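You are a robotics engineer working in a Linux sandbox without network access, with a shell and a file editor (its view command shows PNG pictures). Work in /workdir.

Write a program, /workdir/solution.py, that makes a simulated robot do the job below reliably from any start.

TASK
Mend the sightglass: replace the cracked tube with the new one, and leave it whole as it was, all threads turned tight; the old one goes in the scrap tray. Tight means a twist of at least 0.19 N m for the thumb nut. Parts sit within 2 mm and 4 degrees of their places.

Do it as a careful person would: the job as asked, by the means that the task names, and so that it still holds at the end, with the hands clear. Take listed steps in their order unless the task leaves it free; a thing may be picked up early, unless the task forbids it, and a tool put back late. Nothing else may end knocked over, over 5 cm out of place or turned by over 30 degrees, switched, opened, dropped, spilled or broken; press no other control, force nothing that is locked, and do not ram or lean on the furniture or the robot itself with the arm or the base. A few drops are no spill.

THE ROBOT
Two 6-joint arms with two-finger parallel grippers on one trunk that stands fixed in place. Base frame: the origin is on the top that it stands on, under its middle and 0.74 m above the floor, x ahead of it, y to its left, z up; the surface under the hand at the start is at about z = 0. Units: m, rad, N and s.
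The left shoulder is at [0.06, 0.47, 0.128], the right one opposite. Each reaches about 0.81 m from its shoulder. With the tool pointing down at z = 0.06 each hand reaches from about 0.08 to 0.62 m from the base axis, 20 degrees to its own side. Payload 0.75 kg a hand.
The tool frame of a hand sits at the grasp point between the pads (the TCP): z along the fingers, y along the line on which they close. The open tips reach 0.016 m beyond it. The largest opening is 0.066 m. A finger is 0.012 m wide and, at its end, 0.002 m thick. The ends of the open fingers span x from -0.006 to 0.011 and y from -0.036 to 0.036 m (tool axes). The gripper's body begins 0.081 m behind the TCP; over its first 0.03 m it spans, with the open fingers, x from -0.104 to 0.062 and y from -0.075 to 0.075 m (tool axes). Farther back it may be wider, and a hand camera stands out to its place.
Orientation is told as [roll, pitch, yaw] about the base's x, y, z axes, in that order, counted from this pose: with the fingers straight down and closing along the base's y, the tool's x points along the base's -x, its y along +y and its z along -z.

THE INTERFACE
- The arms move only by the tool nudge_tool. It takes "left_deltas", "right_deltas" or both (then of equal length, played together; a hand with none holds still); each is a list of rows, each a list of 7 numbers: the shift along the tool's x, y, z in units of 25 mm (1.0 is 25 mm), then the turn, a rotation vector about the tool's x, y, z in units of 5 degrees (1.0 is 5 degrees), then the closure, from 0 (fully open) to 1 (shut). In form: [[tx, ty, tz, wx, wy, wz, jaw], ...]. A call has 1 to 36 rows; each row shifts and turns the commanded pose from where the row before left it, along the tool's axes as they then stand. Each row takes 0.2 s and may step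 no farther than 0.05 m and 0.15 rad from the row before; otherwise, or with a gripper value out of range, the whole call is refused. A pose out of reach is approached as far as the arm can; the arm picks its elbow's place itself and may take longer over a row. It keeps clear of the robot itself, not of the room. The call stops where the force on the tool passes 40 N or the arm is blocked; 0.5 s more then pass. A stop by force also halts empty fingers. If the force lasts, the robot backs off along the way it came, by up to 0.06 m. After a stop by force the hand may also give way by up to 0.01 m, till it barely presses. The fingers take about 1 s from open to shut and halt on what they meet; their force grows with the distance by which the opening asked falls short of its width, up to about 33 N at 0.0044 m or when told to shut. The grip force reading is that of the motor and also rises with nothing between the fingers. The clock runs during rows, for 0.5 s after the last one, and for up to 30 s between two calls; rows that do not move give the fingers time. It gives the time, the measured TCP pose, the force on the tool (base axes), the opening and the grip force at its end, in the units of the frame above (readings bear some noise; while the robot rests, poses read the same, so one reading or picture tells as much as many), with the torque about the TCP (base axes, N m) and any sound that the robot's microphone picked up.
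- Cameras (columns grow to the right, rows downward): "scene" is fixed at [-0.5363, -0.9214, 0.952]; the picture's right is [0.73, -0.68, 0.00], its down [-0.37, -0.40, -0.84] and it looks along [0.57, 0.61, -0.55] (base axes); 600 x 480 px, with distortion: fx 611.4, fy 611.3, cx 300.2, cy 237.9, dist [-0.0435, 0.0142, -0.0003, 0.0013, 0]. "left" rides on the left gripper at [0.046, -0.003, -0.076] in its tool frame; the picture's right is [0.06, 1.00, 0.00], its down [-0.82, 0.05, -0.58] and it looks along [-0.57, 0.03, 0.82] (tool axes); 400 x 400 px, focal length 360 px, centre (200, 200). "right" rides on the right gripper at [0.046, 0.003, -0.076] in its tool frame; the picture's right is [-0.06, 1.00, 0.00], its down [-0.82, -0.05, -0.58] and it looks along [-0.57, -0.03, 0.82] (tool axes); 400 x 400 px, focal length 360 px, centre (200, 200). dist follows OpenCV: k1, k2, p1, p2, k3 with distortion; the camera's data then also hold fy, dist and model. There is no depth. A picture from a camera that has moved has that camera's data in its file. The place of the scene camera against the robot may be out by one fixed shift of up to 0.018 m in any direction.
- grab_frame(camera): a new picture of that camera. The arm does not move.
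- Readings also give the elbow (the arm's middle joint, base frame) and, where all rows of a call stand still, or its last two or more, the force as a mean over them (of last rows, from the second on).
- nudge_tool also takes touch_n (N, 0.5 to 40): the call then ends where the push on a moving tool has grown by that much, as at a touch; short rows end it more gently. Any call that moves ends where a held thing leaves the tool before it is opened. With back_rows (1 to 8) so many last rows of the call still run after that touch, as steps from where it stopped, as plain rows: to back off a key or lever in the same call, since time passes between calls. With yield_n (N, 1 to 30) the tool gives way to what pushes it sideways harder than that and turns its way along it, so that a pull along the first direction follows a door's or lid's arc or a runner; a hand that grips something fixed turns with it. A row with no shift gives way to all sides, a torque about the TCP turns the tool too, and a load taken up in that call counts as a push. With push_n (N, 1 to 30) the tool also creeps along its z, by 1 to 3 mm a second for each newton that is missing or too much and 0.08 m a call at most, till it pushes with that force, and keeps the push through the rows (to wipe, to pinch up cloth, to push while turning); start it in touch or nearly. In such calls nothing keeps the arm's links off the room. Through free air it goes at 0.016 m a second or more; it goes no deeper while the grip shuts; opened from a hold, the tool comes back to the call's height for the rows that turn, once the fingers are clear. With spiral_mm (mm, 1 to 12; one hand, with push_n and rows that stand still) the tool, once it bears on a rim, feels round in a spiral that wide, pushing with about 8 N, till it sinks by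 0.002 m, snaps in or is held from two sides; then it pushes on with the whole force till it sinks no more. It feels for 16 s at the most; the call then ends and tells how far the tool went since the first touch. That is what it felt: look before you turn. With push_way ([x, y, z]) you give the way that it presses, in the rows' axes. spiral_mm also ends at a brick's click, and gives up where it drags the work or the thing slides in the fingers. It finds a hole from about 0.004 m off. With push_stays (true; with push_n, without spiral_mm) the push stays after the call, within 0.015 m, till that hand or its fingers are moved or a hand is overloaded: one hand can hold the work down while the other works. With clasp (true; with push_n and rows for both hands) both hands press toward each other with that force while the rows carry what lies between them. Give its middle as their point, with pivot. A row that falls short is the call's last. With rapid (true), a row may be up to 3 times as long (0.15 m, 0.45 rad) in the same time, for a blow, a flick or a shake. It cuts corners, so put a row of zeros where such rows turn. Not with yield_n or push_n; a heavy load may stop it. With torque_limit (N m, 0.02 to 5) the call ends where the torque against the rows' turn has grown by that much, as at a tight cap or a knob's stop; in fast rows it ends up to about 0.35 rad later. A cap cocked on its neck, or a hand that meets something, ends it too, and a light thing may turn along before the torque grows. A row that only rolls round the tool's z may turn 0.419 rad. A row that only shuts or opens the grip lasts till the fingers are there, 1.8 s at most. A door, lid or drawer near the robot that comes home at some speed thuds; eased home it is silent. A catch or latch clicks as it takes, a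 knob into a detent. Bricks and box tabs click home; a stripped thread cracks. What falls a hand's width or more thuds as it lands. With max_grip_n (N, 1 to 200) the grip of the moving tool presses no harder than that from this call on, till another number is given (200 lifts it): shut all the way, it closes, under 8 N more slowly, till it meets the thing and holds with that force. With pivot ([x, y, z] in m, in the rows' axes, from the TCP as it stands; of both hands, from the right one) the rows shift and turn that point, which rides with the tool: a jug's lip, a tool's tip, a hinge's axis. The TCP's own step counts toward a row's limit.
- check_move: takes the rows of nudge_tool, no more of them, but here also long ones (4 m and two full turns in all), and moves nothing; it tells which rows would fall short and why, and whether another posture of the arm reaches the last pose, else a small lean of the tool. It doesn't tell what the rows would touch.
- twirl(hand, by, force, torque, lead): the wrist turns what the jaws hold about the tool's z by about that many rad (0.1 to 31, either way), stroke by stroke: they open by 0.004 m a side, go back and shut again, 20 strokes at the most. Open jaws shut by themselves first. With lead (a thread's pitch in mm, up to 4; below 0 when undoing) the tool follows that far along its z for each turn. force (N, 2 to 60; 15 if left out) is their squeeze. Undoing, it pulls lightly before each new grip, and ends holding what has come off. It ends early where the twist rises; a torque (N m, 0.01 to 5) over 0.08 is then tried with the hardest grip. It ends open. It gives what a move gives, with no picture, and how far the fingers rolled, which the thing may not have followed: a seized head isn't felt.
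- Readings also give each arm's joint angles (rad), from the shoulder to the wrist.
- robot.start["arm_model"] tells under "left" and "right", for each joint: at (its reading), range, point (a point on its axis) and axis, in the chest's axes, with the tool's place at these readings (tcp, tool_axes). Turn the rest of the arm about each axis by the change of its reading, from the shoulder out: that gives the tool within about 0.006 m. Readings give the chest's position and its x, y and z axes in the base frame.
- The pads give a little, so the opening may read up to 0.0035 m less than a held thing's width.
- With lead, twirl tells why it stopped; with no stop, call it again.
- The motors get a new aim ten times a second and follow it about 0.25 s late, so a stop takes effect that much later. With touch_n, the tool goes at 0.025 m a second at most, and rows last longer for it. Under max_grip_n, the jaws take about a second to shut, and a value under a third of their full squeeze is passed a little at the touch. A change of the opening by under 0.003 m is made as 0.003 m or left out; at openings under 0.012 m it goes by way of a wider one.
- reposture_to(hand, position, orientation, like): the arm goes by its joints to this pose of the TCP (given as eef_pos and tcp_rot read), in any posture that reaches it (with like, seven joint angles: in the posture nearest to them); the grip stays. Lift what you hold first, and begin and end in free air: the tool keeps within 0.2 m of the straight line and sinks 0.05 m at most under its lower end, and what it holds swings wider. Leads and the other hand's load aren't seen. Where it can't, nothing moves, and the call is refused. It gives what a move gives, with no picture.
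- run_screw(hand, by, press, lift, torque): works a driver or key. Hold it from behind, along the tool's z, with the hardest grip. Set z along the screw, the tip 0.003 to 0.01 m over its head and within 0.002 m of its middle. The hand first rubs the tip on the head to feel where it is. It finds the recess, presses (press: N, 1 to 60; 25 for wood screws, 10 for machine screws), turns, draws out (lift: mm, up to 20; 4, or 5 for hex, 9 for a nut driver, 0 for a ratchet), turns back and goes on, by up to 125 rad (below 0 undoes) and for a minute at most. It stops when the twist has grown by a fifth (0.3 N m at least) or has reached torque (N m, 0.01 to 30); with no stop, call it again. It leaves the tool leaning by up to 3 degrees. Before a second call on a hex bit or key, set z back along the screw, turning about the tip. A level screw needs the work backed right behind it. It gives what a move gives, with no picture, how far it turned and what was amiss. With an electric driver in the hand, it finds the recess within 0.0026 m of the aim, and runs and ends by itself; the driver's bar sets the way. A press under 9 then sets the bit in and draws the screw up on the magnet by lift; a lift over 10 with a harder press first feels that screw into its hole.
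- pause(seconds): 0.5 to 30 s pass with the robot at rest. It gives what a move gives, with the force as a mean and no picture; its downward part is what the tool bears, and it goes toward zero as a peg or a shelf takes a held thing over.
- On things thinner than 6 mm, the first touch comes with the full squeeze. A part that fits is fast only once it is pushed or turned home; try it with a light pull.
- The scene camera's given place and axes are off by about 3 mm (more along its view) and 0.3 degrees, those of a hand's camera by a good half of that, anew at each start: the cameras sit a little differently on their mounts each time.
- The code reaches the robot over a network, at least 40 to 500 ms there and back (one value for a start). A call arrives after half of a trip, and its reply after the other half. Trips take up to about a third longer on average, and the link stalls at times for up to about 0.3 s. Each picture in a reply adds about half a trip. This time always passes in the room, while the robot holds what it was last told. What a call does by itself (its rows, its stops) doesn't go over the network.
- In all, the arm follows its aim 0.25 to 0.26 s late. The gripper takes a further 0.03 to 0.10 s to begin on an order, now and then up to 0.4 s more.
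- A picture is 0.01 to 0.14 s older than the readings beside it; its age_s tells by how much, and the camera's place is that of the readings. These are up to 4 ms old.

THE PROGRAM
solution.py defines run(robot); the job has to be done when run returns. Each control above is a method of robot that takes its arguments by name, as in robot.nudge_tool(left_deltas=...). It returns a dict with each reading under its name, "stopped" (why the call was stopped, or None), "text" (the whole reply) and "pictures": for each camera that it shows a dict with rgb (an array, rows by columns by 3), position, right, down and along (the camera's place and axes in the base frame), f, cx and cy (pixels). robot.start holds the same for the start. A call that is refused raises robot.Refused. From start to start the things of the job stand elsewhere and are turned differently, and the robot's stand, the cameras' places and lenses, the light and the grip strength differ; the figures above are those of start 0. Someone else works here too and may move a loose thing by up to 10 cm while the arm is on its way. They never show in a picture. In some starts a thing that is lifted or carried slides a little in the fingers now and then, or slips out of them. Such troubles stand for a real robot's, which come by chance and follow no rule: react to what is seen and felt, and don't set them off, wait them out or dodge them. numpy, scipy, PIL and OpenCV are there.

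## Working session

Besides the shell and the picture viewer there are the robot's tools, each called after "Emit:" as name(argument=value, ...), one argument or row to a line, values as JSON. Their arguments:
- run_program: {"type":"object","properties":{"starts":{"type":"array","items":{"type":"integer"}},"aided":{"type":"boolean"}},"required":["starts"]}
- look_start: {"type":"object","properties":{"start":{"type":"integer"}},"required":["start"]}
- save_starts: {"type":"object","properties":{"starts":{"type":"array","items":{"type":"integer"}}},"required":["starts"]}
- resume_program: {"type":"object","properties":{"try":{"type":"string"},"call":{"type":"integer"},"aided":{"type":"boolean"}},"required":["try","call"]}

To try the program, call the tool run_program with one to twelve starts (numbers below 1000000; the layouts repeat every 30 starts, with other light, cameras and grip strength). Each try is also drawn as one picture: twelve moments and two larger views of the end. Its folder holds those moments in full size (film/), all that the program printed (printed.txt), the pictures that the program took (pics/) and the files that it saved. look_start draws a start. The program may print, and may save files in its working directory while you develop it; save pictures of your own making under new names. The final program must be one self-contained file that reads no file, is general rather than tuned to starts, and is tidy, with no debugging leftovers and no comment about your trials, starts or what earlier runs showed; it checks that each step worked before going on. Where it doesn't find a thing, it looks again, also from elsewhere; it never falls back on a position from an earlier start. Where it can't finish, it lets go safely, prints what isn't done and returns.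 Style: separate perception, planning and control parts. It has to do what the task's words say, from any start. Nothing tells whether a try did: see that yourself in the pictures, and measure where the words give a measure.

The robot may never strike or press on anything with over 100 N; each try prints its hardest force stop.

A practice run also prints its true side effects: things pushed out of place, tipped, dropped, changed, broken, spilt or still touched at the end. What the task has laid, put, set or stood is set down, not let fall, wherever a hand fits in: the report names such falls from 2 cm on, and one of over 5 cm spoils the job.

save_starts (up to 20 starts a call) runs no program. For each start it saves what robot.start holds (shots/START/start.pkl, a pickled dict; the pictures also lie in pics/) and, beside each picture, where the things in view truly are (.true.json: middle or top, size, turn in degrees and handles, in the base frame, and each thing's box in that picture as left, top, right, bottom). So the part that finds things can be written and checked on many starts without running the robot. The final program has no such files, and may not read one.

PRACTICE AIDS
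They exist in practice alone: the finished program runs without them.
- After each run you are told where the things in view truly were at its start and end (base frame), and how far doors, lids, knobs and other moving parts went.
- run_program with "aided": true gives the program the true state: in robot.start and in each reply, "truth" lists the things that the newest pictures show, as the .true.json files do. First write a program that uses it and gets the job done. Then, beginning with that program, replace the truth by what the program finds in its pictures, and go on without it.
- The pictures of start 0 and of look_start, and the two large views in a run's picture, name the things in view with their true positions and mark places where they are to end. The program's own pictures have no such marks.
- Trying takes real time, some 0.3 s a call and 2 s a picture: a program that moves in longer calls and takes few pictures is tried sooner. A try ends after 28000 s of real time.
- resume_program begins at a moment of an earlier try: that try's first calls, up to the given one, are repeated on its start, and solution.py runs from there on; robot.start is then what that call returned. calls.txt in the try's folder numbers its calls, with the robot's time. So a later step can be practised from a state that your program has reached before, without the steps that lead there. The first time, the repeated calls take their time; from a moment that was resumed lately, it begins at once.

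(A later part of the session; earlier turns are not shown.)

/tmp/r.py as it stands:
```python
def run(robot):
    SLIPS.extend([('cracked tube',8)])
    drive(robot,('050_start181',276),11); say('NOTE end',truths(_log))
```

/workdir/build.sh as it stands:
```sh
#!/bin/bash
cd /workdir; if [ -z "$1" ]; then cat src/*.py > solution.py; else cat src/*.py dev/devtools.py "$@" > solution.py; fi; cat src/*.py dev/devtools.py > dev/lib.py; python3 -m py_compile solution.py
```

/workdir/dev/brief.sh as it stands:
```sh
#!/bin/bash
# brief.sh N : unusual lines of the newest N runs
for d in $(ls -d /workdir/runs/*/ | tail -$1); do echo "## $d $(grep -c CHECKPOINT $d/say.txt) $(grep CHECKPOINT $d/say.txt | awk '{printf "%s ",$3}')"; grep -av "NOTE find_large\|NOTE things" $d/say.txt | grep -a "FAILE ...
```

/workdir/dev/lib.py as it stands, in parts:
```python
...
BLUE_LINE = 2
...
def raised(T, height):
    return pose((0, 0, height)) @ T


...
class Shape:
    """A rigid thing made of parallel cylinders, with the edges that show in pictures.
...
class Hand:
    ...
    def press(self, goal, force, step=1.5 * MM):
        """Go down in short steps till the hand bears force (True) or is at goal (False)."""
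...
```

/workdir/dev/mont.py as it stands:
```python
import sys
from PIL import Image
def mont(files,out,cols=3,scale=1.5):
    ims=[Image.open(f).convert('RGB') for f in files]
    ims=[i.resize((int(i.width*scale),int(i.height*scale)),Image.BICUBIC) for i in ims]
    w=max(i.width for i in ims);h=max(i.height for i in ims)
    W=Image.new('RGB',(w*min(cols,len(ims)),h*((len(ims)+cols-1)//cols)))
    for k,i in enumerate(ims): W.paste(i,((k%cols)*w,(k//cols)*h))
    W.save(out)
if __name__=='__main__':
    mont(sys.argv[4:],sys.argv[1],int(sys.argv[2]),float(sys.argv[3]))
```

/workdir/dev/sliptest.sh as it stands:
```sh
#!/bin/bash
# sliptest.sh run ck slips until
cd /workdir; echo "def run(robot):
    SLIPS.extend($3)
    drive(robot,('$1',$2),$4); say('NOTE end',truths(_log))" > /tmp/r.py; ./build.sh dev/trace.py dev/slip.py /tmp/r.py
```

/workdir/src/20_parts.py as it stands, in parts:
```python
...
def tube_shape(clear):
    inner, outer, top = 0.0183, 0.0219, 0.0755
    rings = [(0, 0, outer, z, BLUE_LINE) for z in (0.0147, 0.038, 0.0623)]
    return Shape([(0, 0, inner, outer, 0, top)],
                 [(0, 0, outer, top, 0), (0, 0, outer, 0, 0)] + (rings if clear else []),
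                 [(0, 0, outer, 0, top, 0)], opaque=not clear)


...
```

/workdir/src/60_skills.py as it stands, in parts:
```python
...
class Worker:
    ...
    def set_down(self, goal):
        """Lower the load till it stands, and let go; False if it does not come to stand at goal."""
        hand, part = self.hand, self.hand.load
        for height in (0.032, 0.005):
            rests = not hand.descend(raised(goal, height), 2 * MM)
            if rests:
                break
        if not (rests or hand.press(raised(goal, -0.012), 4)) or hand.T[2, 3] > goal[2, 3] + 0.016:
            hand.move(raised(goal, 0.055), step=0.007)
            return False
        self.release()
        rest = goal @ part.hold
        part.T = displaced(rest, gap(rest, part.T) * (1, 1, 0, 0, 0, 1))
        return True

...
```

```bash
cd /workdir && dev/brief.sh 2 200 14; for d in $(ls -d runs/*/ | tail -2); do grep "making it slip\|amber\|set_down" ${d}say.txt | cut -c1-120; done
```

```text
## /workdir/runs/069_start181/ 1 865 
[812] NOTE dropped cracked tube [243.88 -71.69  95.78] [([0.22, 0.109, 0.099], 0), ([0.105, -0.063, 0.022], 90)]
[822] locate ['cracked tube'] False t1283 p [ 176.02 -112.02  223.26] yaw31  w65.9 Fz4 Tz0.00 TRUE [0.105, -0.063] foot -0.005 tilt 90
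[826] NOTE seek cracked tube [243.88 -71.69   0.  ] [ 63.85 -60.48  21.48]
[865] NOTE end rubber seal [0.22, 0.109, 0.063] y-91.0 t0; new tube [0.22, 0.109, 0.099] y-151.0 t0; rubber seal [0.22, 0.109, 0.134] y-122.0 t180; top flange [0.22, 0.11, 0.152] y-90.0 t0; thumb nut 
## /workdir/runs/070_start181/ 0 
[314] NOTE dropped cracked tube [182.64 -18.25 149.86] [([0.276, 0.314, 0.038], 0), ([0.197, 0.012, 0.038], 0)]
[322] NOTE on glass False [182.64 -18.25   0.  ] tilt 0.0
[326] NOTE seek cracked tube [182.64 -18.25   0.  ] [194.99  12.48   0.21]
[346]   hold cracked tube [-1.87  0.22 15.79  0.35  0.12 -0.  ] NOTE slid
[622] FAILED Unfinished('the cracked tube cannot be put down') put_on_table:1992 < <lambda>:1996 < transfer:1970 < park:1996 < take_tube_out:2030 < drive:2237
[622] NOTE end rubber seal [0.219, 0.109, 0.063] y-91.0 t0; new tube [0.276, 0.314, 0.038] y-121.0 t0; rubber seal [0.279, 0.419, 0.006] y-31.0 t180; top flange [0.061, 0.249, 0.017] y-105.0 t0; thumb
[793] amber False [array([ 71.32, 107.93])]
[811] making it slip at [159.74 -61.25  88.28]
[818] amber False []
[859] set_down  True t1335 p [285.34 -82.99  68.46] yaw-25  w55.4 Fz-6 Tz-0.02 
[863] amber True [array([5.54, 4.5 ])]
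[313] making it slip at [220.44 111.56 183.06]
[368] set_down  False t593 p [121.75 -53.1  144.08] yaw-45  w42.8 Fz-5 Tz0.00 TRUE [0.124, -0.054] foot 0.069 tilt 0
[391] set_down  False t622 p [141.69 -21.75 139.8 ] yaw-45  w42.8 Fz-7 Tz0.03 TRUE [0.143, -0.022] foot 0.064 tilt 1
[415] set_down  False t652 p [ 99.81 -27.46 138.9 ] yaw-15  w42.8 Fz-7 Tz-0.02 TRUE [0.102, -0.028] foot 0.064 tilt 1
[441] set_down  False t685 p [ 80.41 -55.43 136.43] yaw-30  w42.8 Fz-6 Tz-0.05 TRUE [0.083, -0.056] foot 0.061 tilt 1
[469] set_down  False t721 p [121.83   5.16 140.81] yaw-30  w42.8 Fz-7 Tz0.02 TRUE [0.124, 0.004] foot 0.066 tilt 1
[492] set_down  False t751 p [104.2   39.03 140.23] yaw-60  w42.8 Fz-7 Tz-0.01 TRUE [0.106, 0.038] foot 0.065 tilt 1
[519] set_down  False t785 p [ 83.75  70.17 143.75] yaw-60  w42.8 Fz-6 Tz0.03 TRUE [0.085, 0.069] foot 0.069 tilt 1
[542] set_down  False t815 p [181.24   6.36 139.44] yaw-45  w42.2 Fz-6 Tz0.02 TRUE [0.183, 0.006] foot 0.064 tilt 1
[571] set_down  False t853 p [308.61  76.08 142.46] yaw-30  w42.2 Fz-7 Tz-0.01 TRUE [0.31, 0.076] foot 0.067 tilt 1
[596] set_down  False t888 p [113.4  100.23 143.33] yaw-60  w42.2 Fz-6 Tz0.00 TRUE [0.115, 0.099] foot 0.068 tilt 1
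[622] set_down  False t925 p [ 97.38 104.28 143.25] yaw135  w41.8 Fz-8 Tz0.00 TRUE [0.098, 0.103] foot 0.068 tilt 1
```

```bash
cd /workdir && grep -a "^\[3[2-9][0-9]\]" runs/070_start181/say.txt | cut -c1-170 | head -40; ls runs/070_start181/fits | grep "^034\|^037" | tr '\n' ' '; python3 dev/mont.py /tmp/m.png 4 0.7 runs/070_start181/fits/0346* runs/070_start181/fits/037[0-9]*
```

```text
[322]   fit find_on_glass b:0.48/142 body[  1.56  -3.21  -2.98 -10.06  -0.92  -0.  ]
[322]   fit find_on_glass b:0.32/170 body[ 0.9  -0.62 -0.24 -3.81 -3.74 -0.  ]
[322]   fit find_on_glass b:0.23/159 body[-2.04  2.77  4.13  0.    2.84 -0.01]
[322] NOTE on glass False [182.64 -18.25   0.  ] tilt 0.0
[326]   fit find_on_table b:0.85/77 body[ 0.35  0.74  0.21 -0.01 -0.03  0.  ]
[326]   fit find_on_table b:0.42/77 body[ 0.01 -1.31 -0.42 -0.04 -0.02 -0.  ]
[326]   fit find_on_table b:0.38/76 body[-0.22 -0.24 -0.11 -0.03  0.01 -0.  ]
[326] locate ['cracked tube'] True t538 p [115.93  23.29 224.18] yaw-30  w65.7 Fz-2 Tz-0.02 TRUE [0.197, 0.012] foot 0.0 tilt 0
[326] NOTE seek cracked tube [182.64 -18.25   0.  ] [194.99  12.48   0.21]
[330]   fit find_on_table b:0.85/102 body[ 0.18 -0.16  0.59  0.   -0.04  0.  ]
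[330]   fit find_on_table b:0.32/107 body[ 0.85 -0.39 -0.53  0.15 -0.04 -0.  ]
[330]   fit find_on_table b:0.33/104 body[-1.98 -1.69 -0.33  0.07 -0.    0.  ]
[330] locate ['cracked tube'] True t541 p [195.3   12.21 148.2 ] yaw-30  w65.7 Fz5 Tz0.01 TRUE [0.197, 0.012] foot 0.0 tilt 0
[340] descend  True t557 p [196.72  11.67  74.4 ] yaw-31 miss [ 1.59 -0.66 -1.19 -0.11 -0.19 -0.65] w55.2 Fz-13 Tz-1.08 
[341] grasp ['cracked tube'] True t558 p [184.89  12.36  74.67] yaw-29  w42.8 Fz0 Tz-0.42 TRUE [0.187, 0.011] foot 0.0 tilt 0
[346]   fit find_hold b:0.41/125 body[ 0.31 -0.21 -0.18 -0.18 -0.08 -0.  ]
[346]   fit find_hold b:0.52/126 body[0.04 0.19 0.62 0.05 0.27 0.  ]
[346]   fit find_hold b:0.62/137 body[ 0.13  0.22 -0.21  0.35  0.12 -0.  ]
[346]   fit find_hold b:0.52/133 body[ 2.25 -0.24 -1.38 -0.08  0.93 -0.  ]
[346]   hold cracked tube [-1.87  0.22 15.79  0.35  0.12 -0.  ] NOTE slid
[349] descend  True t568 p [122.78 -52.52 121.01] yaw-45 miss [ 0.76  0.41 -0.87 -0.1  -0.33 -0.23] w42.8 Fz0 Tz0.03 TRUE [0.125, -0.054] foot 0.046 tilt 0
[355] descend  True t576 p [121.43 -52.78  94.13] yaw-45 miss [-0.59  0.14 -0.75  0.05  0.16 -0.03] w42.8 Fz-4 Tz0.01 TRUE [0.124, -0.054] foot 0.019 tilt 1
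[367] press  False t590 p [121.73 -54.64  77.85] yaw-45 miss [-0.29 -1.72 -0.03 -0.4   0.06 -0.06] w42.8 Fz4 Tz-0.05 TRUE [0.124, -0.056] foot 0.003 tilt 0
[368] set_down  False t593 p [121.75 -53.1  144.08] yaw-45  w42.8 Fz-5 Tz0.00 TRUE [0.124, -0.054] foot 0.069 tilt 0
[368]   ruled out [ 0.13 -0.06]
[372]   fit find_hold b:0.64/138 body[ 0.01 -0.12 -0.02  0.12  0.02 -0.  ]
[372]   fit find_hold b:0.64/138 body[-0.01 -0.13 -0.02  0.12  0.01  0.  ]
[372]   fit find_hold b:0.51/136 body[ 2.42  0.23 -1.36 -0.02  1.14  0.  ]
[372]   fit find_hold b:0.51/138 body[ 0.72 -0.09  0.48  0.13  0.53 -0.  ]
[372]   hold cracked tube [ 0.01 -0.12 -0.02  0.12  0.02 -0.  ] 
[376] descend  True t601 p [142.62 -22.7  122.13] yaw-45 miss [ 0.66  0.25  0.28 -0.11 -0.18  0.23] w42.8 Fz0 Tz-0.01 TRUE [0.145, -0.024] foot 0.048 tilt 0
[380] descend  True t607 p [142.01 -23.01  95.32] yaw-45 miss [ 0.05 -0.06  0.46  0.01 -0.03  0.07] w42.8 Fz4 Tz-0.04 TRUE [0.144, -0.024] foot 0.02 tilt 1
[390] press  False t619 p [142.14 -21.76  77.41] yaw-45 miss [ 0.18  1.2  -0.44  0.25  0.08  0.11] w42.8 Fz-3 Tz0.02 TRUE [0.144, -0.023] foot 0.003 tilt 1
[391] set_down  False t622 p [141.69 -21.75 139.8 ] yaw-45  w42.8 Fz-7 Tz0.03 TRUE [0.143, -0.022] foot 0.064 tilt 1
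[391]   ruled out [ 0.15 -0.03]
[395]   fit find_hold b:0.58/138 body[-0.09 -0.08  0.06  0.07 -0.05  0.  ]
[395]   fit find_hold b:0.57/138 body[-0.12 -0.07  0.07  0.07 -0.07 -0.  ]
[395]   fit find_hold b:0.57/137 body[ 3.28  0.12 -2.26 -0.1   1.66 -0.  ]
[395]   fit find_hold b:0.46/135 body[ 2.8   0.93 -4.06 -0.01 -1.6   0.  ]
[395]   hold cracked tube [-0.09 -0.08  0.06  0.07 -0.05  0.  ] 
0346_015.jpg 0346_016.jpg 0346_017.jpg 0346_018.jpg 0372_019.jpg 0372_020.jpg 0372_021.jpg 0372_022.jpg 
```

View /tmp/m.png

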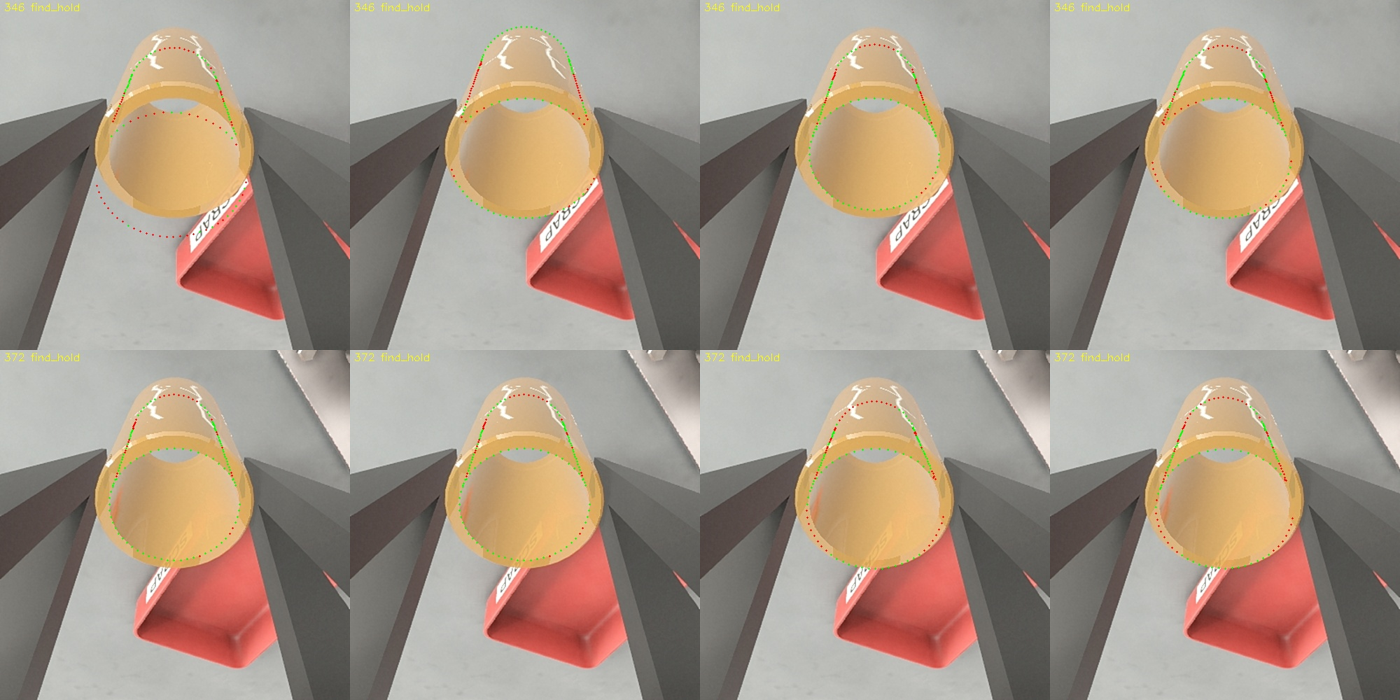

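```bash
cd /workdir && python3 - <<'E'
p='src/20_parts.py'; s=open(p).read()
s=s.replace('''    rings = [(0, 0, outer, z, BLUE_LINE) for z in (0.0147, 0.038, 0.0623)]
    return Shape([(0, 0, inner, outer, 0, top)],
                 [(0, 0, outer, top, 0), (0, 0, outer, 0, 0)] + (rings if clear else []),
''','''    rings = [(0, 0, outer, z, BLUE_LINE) for z in (0.0147, 0.038, 0.0623)]
    mouth = [(0, 0, inner, top, 0)]
    return Shape([(0, 0, inner, outer, 0, top)],
                 [(0, 0, outer, top, 0), (0, 0, outer, 0, 0)] + (rings if clear else mouth),
''')
open(p,'w').write(s)
p='src/60_skills.py'; s=open(p).read()
s=s.replace('hand.press(raised(goal, -0.012), 4)','hand.press(raised(goal, -0.022), 4)')
open(p,'w').write(s)
E
dev/sliptest.sh 050_start181 276 "[('cracked tube',8)]" 11; grep -n "def restore" -A22 dev/devtools.py
```

```text
66:def restore(robot,run,n):
67-    u=_U(open('/workdir/runs/%s/ck_%d.pkl'%(run,n),'rb')); u.robot=robot; start,state=u.load()
68-    if robot is not None: robot.start=start; robot.n=n
69-    return state
```

Emit:
resume_program(
  try="050_start181",
  call=276,
  aided=true,
)

```text
start 181: the program ran to its end; ended at 561 s after 67 calls; force stops 0; side effects: sg tube old was dropped, not set down; picture: runs/071_start181/film.png
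truly, at the start (base frame, m): rubber seal middle [0.22, 0.11, 0.063], turned -90.0 degrees; new tube middle [0.276, 0.314, 0.038], turned -121.0 degrees; top flange middle [0.22, 0.11, 0.152], turned -90.0 degrees; thumb nut middle [0.264, 0.11, 0.164], turned -90.0 degrees; thumb nut middle [0.198, 0.148, 0.164], turned -90.0 degrees; thumb nut middle [0.198, 0.072, 0.164], turned -90.0 degrees; cracked tube middle [0.22, 0.11, 0.099], turned -90.0 degrees; scrap tray top [0.287, -0.086, 0.004], turned -70.0 degrees; leaflet middle [0.488, 0.256, 0.133], turned -89.0 degrees; scrap tray middle [0.287, -0.086, 0.02], turned -70.0 degrees
truly, at the end (base frame, m): rubber seal middle [0.22, 0.109, 0.064], turned -92.0 degrees; top flange middle [0.061, 0.249, 0.017], turned -105.0 degrees; thumb nut middle [0.18, 0.27, 0.018], turned -52.0 degrees; thumb nut middle [-0.048, 0.209, 0.018], turned -41.0 degrees; thumb nut middle [-0.069, 0.288, 0.018], turned -69.0 degrees; cracked tube middle [0.097, -0.013, 0.022], turned 167.0 degrees; scrap tray top [0.288, -0.087, 0.004], turned -69.0 degrees; can bell middle [-0.05, 0.09, 0.015], turned -77.0 degrees; scrap tray middle [0.288, -0.087, 0.02], turned -69.0 degrees; leaflet middle [0.488, 0.256, 0.133], turned -89.0 degrees
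```

```bash
cd /workdir && dev/brief.sh 1 200 14; for d in $(ls -d runs/*/ | tail -1); do grep -a "making it slip\|amber\|set_down\|hold cracked\|grasp.*cracked" ${d}say.txt | cut -c1-150;  grep -a -B4 "hold cracked" ${d}say.txt | cut -c1-100; done
```

```text
## /workdir/runs/071_start181/ 0 
[315] NOTE dropped cracked tube [184.48 -19.07 149.83] [([0.276, 0.314, 0.038], 0), ([0.107, -0.015, 0.022], 90)]
[323] NOTE on glass False [184.48 -19.07   0.  ] tilt 0.0
[327] NOTE seek cracked tube [184.48 -19.07   0.  ] [222.79  41.68  21.87]
[331] locate ['cracked tube'] False t545 p [221.79   4.09 115.22] yaw-90  w65.7 Fz-4 Tz0.02 TRUE [0.097, -0.013] foot -0.009 tilt 90
[335] locate ['cracked tube'] False t550 p [223.62 116.61 218.54] yaw-90  w65.7 Fz2 Tz0.01 TRUE [0.097, -0.013] foot -0.009 tilt 90
[339] locate ['cracked tube'] False t555 p [223.44   0.72 226.35] yaw-90  w65.7 Fz-9 Tz-0.01 TRUE [0.097, -0.013] foot -0.009 tilt 90
[343] NOTE seek cracked tube [222.79  41.68  21.87] [104.61  24.76  21.55]
[343] FAILED Unreachable('the left hand has no room to get there') best_pose:983 < best_of:1463 < take_from_table:1605 < fetch:1955 < transfer:1969 < park:1997 < take_tube_out:2031 < drive:2238
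[343] NOTE end rubber seal [0.22, 0.109, 0.064] y-92.0 t0; new tube [0.276, 0.314, 0.038] y-121.0 t0; rubber seal [0.279, 0.419, 0.006] y-31.0 t180; top flange [0.061, 0.249, 0.017] y-105.0 t0; thumb 
[291] grasp ['cracked tube'] True t496 p [218.85 110.66 135.74] yaw-0  w42.8 Fz1 Tz-0.01 TRUE [0.219, 0.11] foot 0.061 tilt 0
[312]   hold cracked tube [-0.69  0.19 -0.07 -0.09 -0.28 -0.  ] 
[314] making it slip at [221.44 110.4  181.16]
[312]   fit find_hold b:0.81/173 body[-0.69  0.19 -0.07 -0.09 -0.28 -0.  ]
[312]   fit find_hold b:0.81/173 body[ 0.26  0.18 -1.07 -0.08 -0.33 -0.  ]
[312]   fit find_hold b:0.81/173 body[ 0.58  0.17  1.88 -0.09  1.64  0.  ]
[312]   fit find_hold b:0.60/178 body[ 0.74  0.42 -0.61 -0.09  0.15  0.  ]
[312]   hold cracked tube [-0.69  0.19 -0.07 -0.09 -0.28 -0.  ] 
```

```bash
cd /workdir && echo 'def run(robot): drive(robot)' > /tmp/r.py; ./build.sh dev/trace.py /tmp/r.py
```

```text
(no output)
```

Emit:
run_program(
  starts=[183,184,185,186,187,188,189,190,191,192,193,194],
  aided=true,
)

```text
start 183: the program ran to its end; ended at 1463 s after 830 calls; force stops 0; side effects: none; picture: runs/072_start183/film.png
truly, at the start (base frame, m): rubber seal middle [0.17, 0.11, 0.063], turned -90.0 degrees; new tube middle [0.051, 0.316, 0.038], turned 94.0 degrees; top flange middle [0.17, 0.11, 0.152], turned -90.0 degrees; thumb nut middle [0.214, 0.11, 0.164], turned -90.0 degrees; thumb nut middle [0.148, 0.148, 0.164], turned -90.0 degrees; thumb nut middle [0.148, 0.072, 0.164], turned -90.0 degrees; cracked tube middle [0.17, 0.11, 0.099], turned -90.0 degrees; scrap tray top [0.336, -0.1, 0.004], turned -111.0 degrees; leaflet middle [0.422, 0.431, 0.133], turned -75.0 degrees
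truly, at the end (base frame, m): rubber seal middle [0.17, 0.11, 0.063], turned -89.0 degrees; new tube middle [0.17, 0.109, 0.099], turned 64.0 degrees; rubber seal middle [0.17, 0.11, 0.134], turned -134.0 degrees; top flange middle [0.17, 0.11, 0.152], turned -90.0 degrees; thumb nut middle [0.214, 0.11, 0.164], turned -113.0 degrees; thumb nut middle [0.148, 0.148, 0.164], turned -55.0 degrees; thumb nut middle [0.148, 0.072, 0.164], turned -32.0 degrees; cracked tube middle [0.335, -0.104, 0.042], turned -135.0 degrees; scrap tray top [0.336, -0.1, 0.004], turned -111.0 degrees; leaflet middle [0.422, 0.431, 0.133], turned -75.0 degrees

start 184: the program ran to its end; ended at 1413 s after 818 calls; force stops 0; side effects: none; picture: runs/072_start184/film.png
truly, at the start (base frame, m): new tube middle [0.033, 0.313, 0.038], turned 145.0 degrees; top flange middle [0.17, 0.11, 0.152], turned -90.0 degrees; thumb nut middle [0.214, 0.11, 0.164], turned -90.0 degrees; thumb nut middle [0.148, 0.148, 0.164], turned -90.0 degrees; thumb nut middle [0.148, 0.072, 0.164], turned -90.0 degrees; cracked tube middle [0.17, 0.11, 0.099], turned -90.0 degrees; scrap tray top [0.26, -0.135, 0.004], turned -85.0 degrees; leaflet middle [0.424, 0.314, 0.133], turned -77.0 degrees
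truly, at the end (base frame, m): new tube middle [0.17, 0.11, 0.099], turned 131.0 degrees; rubber seal middle [0.169, 0.109, 0.134], turned -135.0 degrees; top flange middle [0.17, 0.109, 0.153], turned -90.0 degrees; thumb nut middle [0.214, 0.11, 0.164], turned 159.0 degrees; thumb nut middle [0.148, 0.148, 0.164], turned 153.0 degrees; thumb nut middle [0.148, 0.072, 0.164], turned 107.0 degrees; cracked tube middle [0.261, -0.137, 0.042], turned -92.0 degrees; leaflet middle [0.424, 0.314, 0.133], turned -77.0 degrees

start 185: the program ran to its end; ended at 914 s after 611 calls; force stops 0; side effects: none; picture: runs/072_start185/film.png
truly, at the start (base frame, m): new tube middle [0.015, 0.102, 0.038], turned 33.0 degrees; top flange middle [0.17, 0.11, 0.152], turned -90.0 degrees; thumb nut middle [0.214, 0.11, 0.164], turned -90.0 degrees; thumb nut middle [0.148, 0.148, 0.164], turned -90.0 degrees; thumb nut middle [0.148, 0.072, 0.164], turned -90.0 degrees; cracked tube middle [0.17, 0.11, 0.099], turned -90.0 degrees; scrap tray top [0.198, -0.226, 0.004], turned -66.0 degrees; leaflet middle [0.453, 0.317, 0.133], turned -81.0 degrees; scrap tray middle [0.198, -0.226, 0.02], turned -66.0 degrees
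truly, at the end (base frame, m): rubber seal middle [0.331, -0.013, 0.006], turned -75.0 degrees; new tube middle [0.169, 0.11, 0.096], turned 47.0 degrees; rubber seal middle [0.169, 0.11, 0.131], turned -105.0 degrees; top flange middle [0.169, 0.11, 0.149], turned -90.0 degrees; thumb nut middle [-0.028, 0.192, 0.018], turned -45.0 degrees; thumb nut middle [-0.047, 0.272, 0.018], turned -50.0 degrees; cracked tube middle [0.259, 0.0, 0.022], turned -99.0 degrees; scrap tray top [0.198, -0.226, 0.004], turned -66.0 degrees; leaflet middle [0.453, 0.317, 0.133], turned -81.0 degrees; scrap tray middle [0.198, -0.226, 0.02], turned -66.0 degrees

start 186: the program ran to its end; ended at 1495 s after 868 calls; force stops 0; side effects: none; picture: runs/072_start186/film.png
truly, at the start (base frame, m): new tube middle [0.13, 0.277, 0.038], turned -169.0 degrees; top flange middle [0.12, 0.11, 0.152], turned -90.0 degrees; thumb nut middle [0.164, 0.11, 0.164], turned -90.0 degrees; thumb nut middle [0.098, 0.148, 0.164], turned -90.0 degrees; thumb nut middle [0.098, 0.072, 0.164], turned -90.0 degrees; cracked tube middle [0.12, 0.11, 0.099], turned -90.0 degrees; scrap tray top [0.013, -0.22, 0.004], turned -106.0 degrees; leaflet middle [0.433, 0.25, 0.133], turned -88.0 degrees
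truly, at the end (base frame, m): rubber seal middle [0.12, 0.109, 0.063], turned -90.0 degrees; new tube middle [0.121, 0.109, 0.099], turned 176.0 degrees; rubber seal middle [0.12, 0.109, 0.134], turned -104.0 degrees; top flange middle [0.12, 0.11, 0.152], turned -90.0 degrees; thumb nut middle [0.164, 0.11, 0.164], turned -77.0 degrees; thumb nut middle [0.098, 0.148, 0.164], turned -50.0 degrees; thumb nut middle [0.098, 0.072, 0.164], turned -72.0 degrees; cracked tube middle [0.012, -0.217, 0.042], turned -80.0 degrees; leaflet middle [0.433, 0.25, 0.133], turned -88.0 degrees

start 187: the program ran to its end; ended at 1393 s after 864 calls; force stops 0; side effects: none; picture: runs/072_start187/film.png
truly, at the start (base frame, m): new tube middle [0.082, 0.327, 0.038], turned -100.0 degrees; top flange middle [0.17, 0.11, 0.152], turned -90.0 degrees; thumb nut middle [0.214, 0.11, 0.164], turned -90.0 degrees; thumb nut middle [0.148, 0.148, 0.164], turned -90.0 degrees; thumb nut middle [0.148, 0.072, 0.164], turned -90.0 degrees; cracked tube middle [0.17, 0.11, 0.099], turned -90.0 degrees; scrap tray top [0.293, -0.226, 0.004], turned -91.0 degrees; leaflet middle [0.477, 0.177, 0.133], turned -80.0 degrees; scrap tray middle [0.293, -0.226, 0.02], turned -91.0 degrees
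truly, at the end (base frame, m): rubber seal middle [0.17, 0.109, 0.063], turned -87.0 degrees; new tube middle [0.17, 0.108, 0.099], turned -146.0 degrees; rubber seal middle [0.17, 0.109, 0.134], turned -149.0 degrees; top flange middle [0.17, 0.11, 0.152], turned -90.0 degrees; thumb nut middle [0.214, 0.11, 0.164], turned -62.0 degrees; thumb nut middle [0.148, 0.148, 0.164], turned -28.0 degrees; thumb nut middle [0.148, 0.072, 0.164], turned -49.0 degrees; cracked tube middle [0.293, -0.23, 0.042], turned -103.0 degrees; scrap tray top [0.293, -0.226, 0.004], turned -91.0 degrees; scrap tray middle [0.293, -0.226, 0.02], turned -91.0 degrees

start 188: the program ran to its end; ended at 1366 s after 826 calls; force stops 0; side effects: none; picture: runs/072_start188/film.png
truly, at the start (base frame, m): new tube middle [0.337, 0.201, 0.038], turned -148.0 degrees; top flange middle [0.17, 0.11, 0.152], turned -90.0 degrees; thumb nut middle [0.214, 0.11, 0.164], turned -90.0 degrees; thumb nut middle [0.148, 0.148, 0.164], turned -90.0 degrees; thumb nut middle [0.148, 0.072, 0.164], turned -90.0 degrees; cracked tube middle [0.17, 0.11, 0.099], turned -90.0 degrees; scrap tray top [0.267, -0.105, 0.004], turned -116.0 degrees; leaflet middle [0.509, 0.208, 0.133], turned -91.0 degrees
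truly, at the end (base frame, m): new tube middle [0.17, 0.111, 0.099], turned -177.0 degrees; rubber seal middle [0.17, 0.111, 0.134], turned 165.0 degrees; top flange middle [0.171, 0.11, 0.152], turned -90.0 degrees; thumb nut middle [0.214, 0.11, 0.164], turned -46.0 degrees; thumb nut middle [0.148, 0.148, 0.164], turned -29.0 degrees; thumb nut middle [0.148, 0.072, 0.164], turned -10.0 degrees; cracked tube middle [0.269, -0.102, 0.042], turned -104.0 degrees; leaflet middle [0.509, 0.208, 0.133], turned -91.0 degrees

start 189: the program ran to its end; ended at 1450 s after 841 calls; force stops 0; side effects: none; picture: runs/072_start189/film.png
truly, at the start (base frame, m): rubber seal middle [0.17, 0.11, 0.063], turned -90.0 degrees; new tube middle [0.264, 0.258, 0.038], turned 98.0 degrees; top flange middle [0.17, 0.11, 0.152], turned -90.0 degrees; thumb nut middle [0.214, 0.11, 0.164], turned -90.0 degrees; thumb nut middle [0.148, 0.148, 0.164], turned -90.0 degrees; thumb nut middle [0.148, 0.072, 0.164], turned -90.0 degrees; cracked tube middle [0.17, 0.11, 0.099], turned -90.0 degrees; scrap tray top [0.294, -0.101, 0.004], turned -118.0 degrees; leaflet middle [0.437, 0.353, 0.133], turned -95.0 degrees
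truly, at the end (base frame, m): rubber seal middle [0.171, 0.109, 0.063], turned -88.0 degrees; new tube middle [0.171, 0.109, 0.099], turned 98.0 degrees; rubber seal middle [0.171, 0.109, 0.134], turned -106.0 degrees; top flange middle [0.171, 0.11, 0.152], turned -90.0 degrees; thumb nut middle [0.214, 0.11, 0.164], turned -72.0 degrees; thumb nut middle [0.148, 0.148, 0.164], turned -24.0 degrees; thumb nut middle [0.148, 0.072, 0.164], turned -39.0 degrees; cracked tube middle [0.297, -0.096, 0.042], turned -118.0 degrees; scrap tray top [0.294, -0.101, 0.004], turned -118.0 degrees; leaflet middle [0.437, 0.353, 0.133], turned -95.0 degrees

start 190: the program ran to its end; ended at 1363 s after 827 calls; force stops 0; side effects: none; picture: runs/072_start190/film.png
truly, at the start (base frame, m): new tube middle [0.166, 0.23, 0.038], turned 153.0 degrees; top flange middle [0.17, 0.06, 0.152], turned -90.0 degrees; thumb nut middle [0.214, 0.06, 0.164], turned -90.0 degrees; thumb nut middle [0.148, 0.098, 0.164], turned -90.0 degrees; thumb nut middle [0.148, 0.022, 0.164], turned -90.0 degrees; cracked tube middle [0.17, 0.06, 0.099], turned -90.0 degrees; scrap tray top [0.083, -0.248, 0.004], turned -77.0 degrees; leaflet middle [0.398, 0.253, 0.133], turned -95.0 degrees; scrap tray middle [0.083, -0.248, 0.02], turned -77.0 degrees
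truly, at the end (base frame, m): new tube middle [0.171, 0.06, 0.099], turned 166.0 degrees; top flange middle [0.17, 0.059, 0.152], turned -90.0 degrees; thumb nut middle [0.214, 0.06, 0.164], turned -54.0 degrees; thumb nut middle [0.148, 0.098, 0.164], turned -42.0 degrees; thumb nut middle [0.148, 0.022, 0.164], turned -25.0 degrees; cracked tube middle [0.083, -0.25, 0.042], turned -118.0 degrees; leaflet middle [0.398, 0.253, 0.133], turned -95.0 degrees; scrap tray middle [0.083, -0.248, 0.02], turned -77.0 degrees

start 191: the program ran to its end; ended at 1406 s after 906 calls; force stops 0; side effects: none; picture: runs/072_start191/film.png
truly, at the start (base frame, m): new tube middle [0.122, 0.29, 0.038], turned 110.0 degrees; top flange middle [0.17, 0.11, 0.152], turned -90.0 degrees; thumb nut middle [0.214, 0.11, 0.164], turned -90.0 degrees; thumb nut middle [0.148, 0.148, 0.164], turned -90.0 degrees; thumb nut middle [0.148, 0.072, 0.164], turned -90.0 degrees; cracked tube middle [0.17, 0.11, 0.099], turned -90.0 degrees; scrap tray top [0.247, -0.11, 0.004], turned -72.0 degrees; leaflet middle [0.494, 0.353, 0.133], turned -96.0 degrees
truly, at the end (base frame, m): new tube middle [0.171, 0.109, 0.099], turned 108.0 degrees; rubber seal middle [0.171, 0.109, 0.134], turned 177.0 degrees; top flange middle [0.17, 0.109, 0.152], turned -90.0 degrees; thumb nut middle [0.214, 0.11, 0.164], turned -53.0 degrees; thumb nut middle [0.148, 0.148, 0.164], turned -27.0 degrees; thumb nut middle [0.148, 0.072, 0.164], turned -11.0 degrees; cracked tube middle [0.248, -0.111, 0.042], turned -120.0 degrees; leaflet middle [0.494, 0.353, 0.133], turned -96.0 degrees

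start 192: the program ran to its end; ended at 1396 s after 866 calls; force stops 0; side effects: none; picture: runs/072_start192/film.png
truly, at the start (base frame, m): new tube middle [0.177, 0.243, 0.038], turned 141.0 degrees; top flange middle [0.17, 0.11, 0.152], turned -90.0 degrees; thumb nut middle [0.214, 0.11, 0.164], turned -90.0 degrees; thumb nut middle [0.148, 0.148, 0.164], turned -90.0 degrees; thumb nut middle [0.148, 0.072, 0.164], turned -90.0 degrees; cracked tube middle [0.17, 0.11, 0.099], turned -90.0 degrees; scrap tray top [0.325, -0.191, 0.004], turned -52.0 degrees; leaflet middle [0.402, 0.268, 0.133], turned -82.0 degrees; scrap tray middle [0.325, -0.191, 0.02], turned -52.0 degrees
truly, at the end (base frame, m): new tube middle [0.171, 0.109, 0.099], turned 96.0 degrees; rubber seal middle [0.17, 0.109, 0.134], turned -106.0 degrees; top flange middle [0.171, 0.11, 0.152], turned -90.0 degrees; thumb nut middle [0.214, 0.11, 0.164], turned -99.0 degrees; thumb nut middle [0.148, 0.148, 0.164], turned -68.0 degrees; thumb nut middle [0.148, 0.072, 0.164], turned -73.0 degrees; cracked tube middle [0.33, -0.188, 0.042], turned -131.0 degrees; scrap tray top [0.325, -0.191, 0.004], turned -52.0 degrees; leaflet middle [0.402, 0.268, 0.133], turned -82.0 degrees; scrap tray middle [0.325, -0.191, 0.02], turned -52.0 degrees

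start 193: the program ran to its end; ended at 1329 s after 854 calls; force stops 0; side effects: none; picture: runs/072_start193/film.png
truly, at the start (base frame, m): rubber seal middle [0.17, 0.11, 0.063], turned -90.0 degrees; new tube middle [0.054, 0.109, 0.038], turned 137.0 degrees; top flange middle [0.17, 0.11, 0.152], turned -90.0 degrees; thumb nut middle [0.214, 0.11, 0.164], turned -90.0 degrees; thumb nut middle [0.148, 0.148, 0.164], turned -90.0 degrees; thumb nut middle [0.148, 0.072, 0.164], turned -90.0 degrees; cracked tube middle [0.17, 0.11, 0.099], turned -90.0 degrees; scrap tray top [0.212, -0.172, 0.004], turned -71.0 degrees; leaflet middle [0.374, 0.402, 0.133], turned -96.0 degrees; scrap tray middle [0.212, -0.172, 0.02], turned -71.0 degrees
truly, at the end (base frame, m): rubber seal middle [0.171, 0.109, 0.063], turned -91.0 degrees; new tube middle [0.171, 0.108, 0.099], turned -142.0 degrees; rubber seal middle [0.171, 0.109, 0.134], turned -33.0 degrees; top flange middle [0.17, 0.11, 0.152], turned -90.0 degrees; thumb nut middle [0.214, 0.11, 0.164], turned -55.0 degrees; thumb nut middle [0.148, 0.148, 0.164], turned -116.0 degrees; thumb nut middle [0.148, 0.072, 0.164], turned -84.0 degrees; cracked tube middle [0.21, -0.172, 0.042], turned -122.0 degrees; scrap tray top [0.212, -0.172, 0.004], turned -71.0 degrees; leaflet middle [0.374, 0.402, 0.133], turned -96.0 degrees; scrap tray middle [0.212, -0.172, 0.02], turned -71.0 degrees

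start 194: the program ran to its end; ended at 1322 s after 835 calls; force stops 0; side effects: none; picture: runs/072_start194/film.png
truly, at the start (base frame, m): new tube middle [0.132, 0.231, 0.038], turned -91.0 degrees; top flange middle [0.17, 0.11, 0.152], turned -90.0 degrees; thumb nut middle [0.214, 0.11, 0.164], turned -90.0 degrees; thumb nut middle [0.148, 0.148, 0.164], turned -90.0 degrees; thumb nut middle [0.148, 0.072, 0.164], turned -90.0 degrees; cracked tube middle [0.17, 0.11, 0.099], turned -90.0 degrees; scrap tray top [0.3, -0.199, 0.004], turned -69.0 degrees; leaflet middle [0.435, 0.189, 0.133], turned -83.0 degrees; scrap tray middle [0.3, -0.199, 0.02], turned -69.0 degrees
truly, at the end (base frame, m): rubber seal middle [0.17, 0.109, 0.063], turned -90.0 degrees; new tube middle [0.17, 0.109, 0.099], turned -165.0 degrees; rubber seal middle [0.169, 0.109, 0.134], turned -138.0 degrees; top flange middle [0.169, 0.11, 0.152], turned -90.0 degrees; thumb nut middle [0.214, 0.11, 0.164], turned -67.0 degrees; thumb nut middle [0.148, 0.148, 0.164], turned -43.0 degrees; thumb nut middle [0.148, 0.072, 0.164], turned -40.0 degrees; cracked tube middle [0.298, -0.2, 0.042], turned -104.0 degrees; leaflet middle [0.435, 0.189, 0.133], turned -83.0 degrees; scrap tray middle [0.3, -0.199, 0.02], turned -69.0 degrees
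```

```bash
cd /workdir; dev/brief.sh 12 170 6; for d in $(ls -d runs/*/ | tail -12); do grep -a "amber" ${d}say.txt | awk '{printf "%s ",$3}'; echo -n "| "; done
```

```text
## /workdir/runs/072_start183/ 12 19 34 185 225 262 310 350 387 427 606 770 830 
## /workdir/runs/072_start184/ 12 19 34 200 240 275 328 372 407 453 649 757 818 
## /workdir/runs/072_start185/ 8 19 54 219 255 289 337 377 469 
[34] locate ['new tube'] False t62 p [110.99 317.04 219.84] yaw-60  w66.1 Fz-1 Tz-0.06 TRUE [0.015, 0.102] foot 0.0 tilt 0
[38] locate ['new tube'] False t70 p [111.51 197.48 218.04] yaw-60  w66.1 Fz-1 Tz-0.01 TRUE [0.015, 0.102] foot 0.0 tilt 0
[42] locate ['new tube'] False t76 p [ 30.82 325.03 220.43] yaw-90  w66.1 Fz3 Tz0.03 TRUE [0.015, 0.102] foot 0.0 tilt 0
[46] locate ['new tube'] False t85 p [ 83.02 409.14 220.22] yaw-30  w66.1 Fz0 Tz-0.02 TRUE [0.015, 0.102] foot 0.0 tilt 0
[50] locate ['new tube'] False t92 p [201.98 291.88 218.57] yaw-30  w66.1 Fz-4 Tz0.01 TRUE [0.015, 0.102] foot 0.0 tilt 0
[54] NOTE seek new tube [150. 250.   0.] [11.44 98.88  0.19]
## /workdir/runs/072_start186/ 12 19 34 195 232 269 323 363 412 458 638 812 868 
[844]   hold cracked tube [-1.16 -0.01  6.26  0.02  0.28  0.  ] NOTE slid
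## /workdir/runs/072_start187/ 12 19 34 196 232 265 323 361 413 457 634 805 864 
## /workdir/runs/072_start188/ 12 19 34 199 234 268 320 360 392 436 607 769 826 
## /workdir/runs/072_start189/ 12 19 34 190 230 265 324 361 397 436 612 782 841 
## /workdir/runs/072_start190/ 12 21 36 191 227 262 321 358 397 441 605 769 827 
## /workdir/runs/072_start191/ 12 19 34 217 286 322 380 433 473 514 687 847 906 
[239] NOTE dropped top flange [249.83 284.02  60.37] [([0.245, 0.269, 0.017], 0)]
[247] NOTE on glass False [249.83 284.02   0.  ] tilt 0.0
[881]   hold cracked tube [ 2.21 -0.43  5.56  0.24  2.14 -0.  ] NOTE slid
## /workdir/runs/072_start192/ 12 19 34 200 242 282 338 376 407 456 638 803 866 
[312]   hold cracked tube [-4.56  0.78 -0.04 -0.57 -2.93  0.02] NOTE slid
## /workdir/runs/072_start193/ 12 19 34 210 249 287 343 376 412 450 626 794 854 
## /workdir/runs/072_start194/ 12 19 34 199 235 269 328 365 400 441 614 778 835 
False True | False True | | False True | False True | False True | False True | False True | False True | False True | False True | False True | 
```

```bash
cd /workdir && awk '/===== take_tube_out/,/===== put_seal_on/' runs/072_start185/say.txt | cut -c1-200; tail -3 runs/072_start185/say.txt | cut -c1-200; ls runs/072_start185/fits | awk -F_ '$1>=289 && $1<=378' | tr '\n' ' '
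```

```text
[289] ===== take_tube_out
[293]   fit sight b:0.71/251 cracked:0.82/148 view[ 0.09 -0.39  0.25  0.08  0.02 -0.01] body[ 2.19 -1.11  0.18  0.01  0.36 -0.  ]
[299] descend  True t526 p [169.44 105.68 135.07] yaw0 miss [ 0.03  0.31 -0.87  0.55 -0.    0.11] w55.6 Fz-4 Tz-0.05 
[300] grasp ['cracked tube'] True t527 p [169.44 105.78 135.86] yaw-0  w43.0 Fz-0 Tz-0.02 TRUE [0.173, 0.109] foot 0.061 tilt 0
[302] press  True t529 p [169.46 105.89 135.54] yaw0 miss [ 0.01  0.11  5.68 -0.11 -0.11  0.07] w43.0 Fz15 Tz0.06 TRUE [0.172, 0.109] foot 0.061 tilt 0
[306] press  True t534 p [173.27 105.75 136.36] yaw0 miss [-0.14 -0.15  5.76 -0.18  0.08  0.  ] w43.0 Fz17 Tz0.02 TRUE [0.174, 0.109] foot 0.061 tilt 3
[309] press  True t538 p [176.61 105.35 137.06] yaw0 miss [-0.8  -0.54  5.6  -0.07  0.15 -0.01] w43.0 Fz15 Tz0.02 TRUE [0.176, 0.109] foot 0.061 tilt 5
[312] press  True t541 p [180.62 105.48 137.54] yaw-0 miss [-0.83 -0.42  5.45 -0.14  0.16 -0.06] w43.0 Fz17 Tz0.04 TRUE [0.178, 0.109] foot 0.061 tilt 8
[317] draw_out  True t547 p [180.97 105.53 151.08] yaw-0  w43.0 Fz-6 Tz0.03 TRUE [0.178, 0.109] foot 0.074 tilt 8
[319]   fit find_hold b:0.78/175 body[-1.45 -0.46 -0.02  0.39 -0.39 -0.  ]
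[319]   fit find_hold b:0.78/175 body[-0.54 -0.46 -0.02  0.39 -0.47 -0.  ]
[319]   fit find_hold b:0.78/175 body[ 0.45 -0.46 -2.99  0.39 -0.47  0.  ]
[319]   fit find_hold b:0.79/175 body[ 1.44 -0.46 -6.97  0.39 -0.46  0.  ]
[319]   hold cracked tube [-1.45 -0.46 -0.02  0.39 -0.39 -0.  ] 
[323]   fit find_hold b:0.80/174 body[ 0.2   0.2  -0.18 -0.11  0.04  0.  ]
[323]   fit find_hold b:0.80/173 body[ 0.39  0.2  -0.22 -0.11  0.17  0.  ]
[323]   fit find_hold b:0.80/174 body[ 1.38  0.2  -3.19 -0.12  0.17  0.  ]
[323]   fit find_hold b:0.58/178 body[ 1.01  0.05 -1.23  0.02  0.27 -0.  ]
[323]   hold cracked tube [ 0.2   0.2  -0.18 -0.11  0.04  0.  ] 
[329] descend  True t564 p [298.9  -10.14 106.65] yaw15 miss [-0.43  0.26 -0.08  0.06  0.09 -0.02] w43.0 Fz-4 Tz0.01 TRUE [0.302, -0.006] foot 0.031 tilt 1
[334] descend  False t571 p [299.6  -11.1   85.72] yaw15 miss [ 0.27 -0.7   6.   -0.73 -0.29 -0.01] w43.0 Fz18 Tz0.04 TRUE [0.302, -0.008] foot 0.01 tilt 1
[337] release   t574 p [299.3  -10.06 104.49] yaw15  w56.0 Fz-4 Tz-0.03 
[337] set_down  True t574 p [299.3  -10.06 104.49] yaw15  w56.0 Fz-4 Tz-0.03 
[337] CHECKPOINT 337 take_tube_out
[337] ===== put_tube_in
[341]   fit find_on_table b:0.72/260 body[ 0.15 -0.08 -0.28  0.03  0.06  0.  ]
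[341]   fit find_on_table b:0.15/250 body[-0.18 -0.35 -0.02 -0.03  0.02  0.  ]
[341]   fit find_on_table b:0.14/256 body[ 1.19 -1.78 -0.14 -0.   -0.03 -0.  ]
[341] locate ['new tube'] True t581 p [ 12.26  99.19 143.24] yaw-15  w65.8 Fz3 Tz0.05 TRUE [0.015, 0.102] foot 0.0 tilt 0
[351] descend  True t596 p [12.02 99.45 74.07] yaw-15 miss [ 0.45  0.6  -0.66  0.05  0.01  0.08] w57.7 Fz-2 Tz-0.03 
[352] grasp ['new tube'] True t598 p [11.71 99.55 74.28] yaw-15  w41.6 Fz1 Tz-0.03 TRUE [0.015, 0.102] foot 0.0 tilt 0
[357]   fit find_hold b:0.71/328 body[-0.36 -0.09  0.08  0.18 -0.24  0.  ]
[357]   fit find_hold b:0.71/328 body[-0.37 -0.1   0.09  0.19 -0.27  0.  ]
[357]   fit find_hold b:0.71/328 body[ 0.62 -0.11 -2.89  0.2  -0.27  0.  ]
[357]   fit find_hold b:0.71/328 body[-1.37 -0.11  3.07  0.2  -0.27  0.  ]
[357]   hold new tube [-0.36 -0.09  0.08  0.18 -0.24  0.  ] 
[357]   fit sight b:0.69/295 view[-0.17 -0.22  0.13  0.1   0.03 -0.  ]
[361] descend  True t610 p [167.19 106.05 147.11] yaw0 miss [ 0.32  0.06  0.58  0.12 -0.1   0.27] w41.6 Fz3 Tz0.04 TRUE [0.17, 0.11] foot 0.072 tilt 0
[373] press  True t624 p [166.6  106.23 133.32] yaw0 miss [-0.27  0.23  0.8  -0.39 -0.01  0.13] w41.6 Fz19 Tz0.12 TRUE [0.17, 0.109] foot 0.058 tilt 0
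[373] insert   t624 p [166.6  106.23 133.32] yaw0  w41.6 Fz19 Tz0.12 TRUE [0.17, 0.109] foot 0.058 tilt 0
[376] release   t628 p [165.1  105.87 166.99] yaw0  w57.7 Fz-5 Tz-0.03 
[377]   fit sight b:0.70/327 new_tub:0.70/289 view[-0.06 -0.35  0.53  0.12  0.08 -0.06] body[-0.87 -0.84 -1.72 -0.04 -0.35  0.  ]
[377]  seated new tube True 0.70 TRUE [0.169, 0.109] foot 0.058 tilt 0
[377] CHECKPOINT 377 put_tube_in
[377] ===== put_seal_on
[611]   fit sight b:0.56/78 new_tub:0.53/51 upper_s:0.80/38 top_fla:0.79/239 view[ 0.18  0.14  0.47  0.06  0.22 -0.12] body[-1.13 -0.13 -2.99 -0.04  0.22  0.  ]
[611] NOTE seated top flange False 0.79 TRUE [0.169, 0.11] foot 0.133 tilt 0
[611] FAILED Unfinished('the top flange does not sit right') fit_in:2016 < put_flange_on:2041 < drive:2238
0293_082.jpg 0319_083.jpg 0319_084.jpg 0319_085.jpg 0319_086.jpg 0323_087.jpg 0323_088.jpg 0323_089.jpg 0323_090.jpg 0341_091.jpg 0341_092.jpg 0341_093.jpg 0357_094.jpg 0357_095.jpg 0357_096.jpg 0357_097.jpg 0357_098.jpg 0377_099.jpg 
```

```bash
cd /workdir && ls runs/072_start185/pics | grep -i "^31[0-9]\|^32[0-9]\|^293\|^357" | tr '\n' ' '; python3 dev/mont.py /tmp/m.png 3 0.9 runs/072_start185/fits/0293_082.jpg runs/072_start185/fits/0319_083.jpg runs/072_start185/fits/0323_087.jpg
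```

```text
313_left.json 313_left.png 
```

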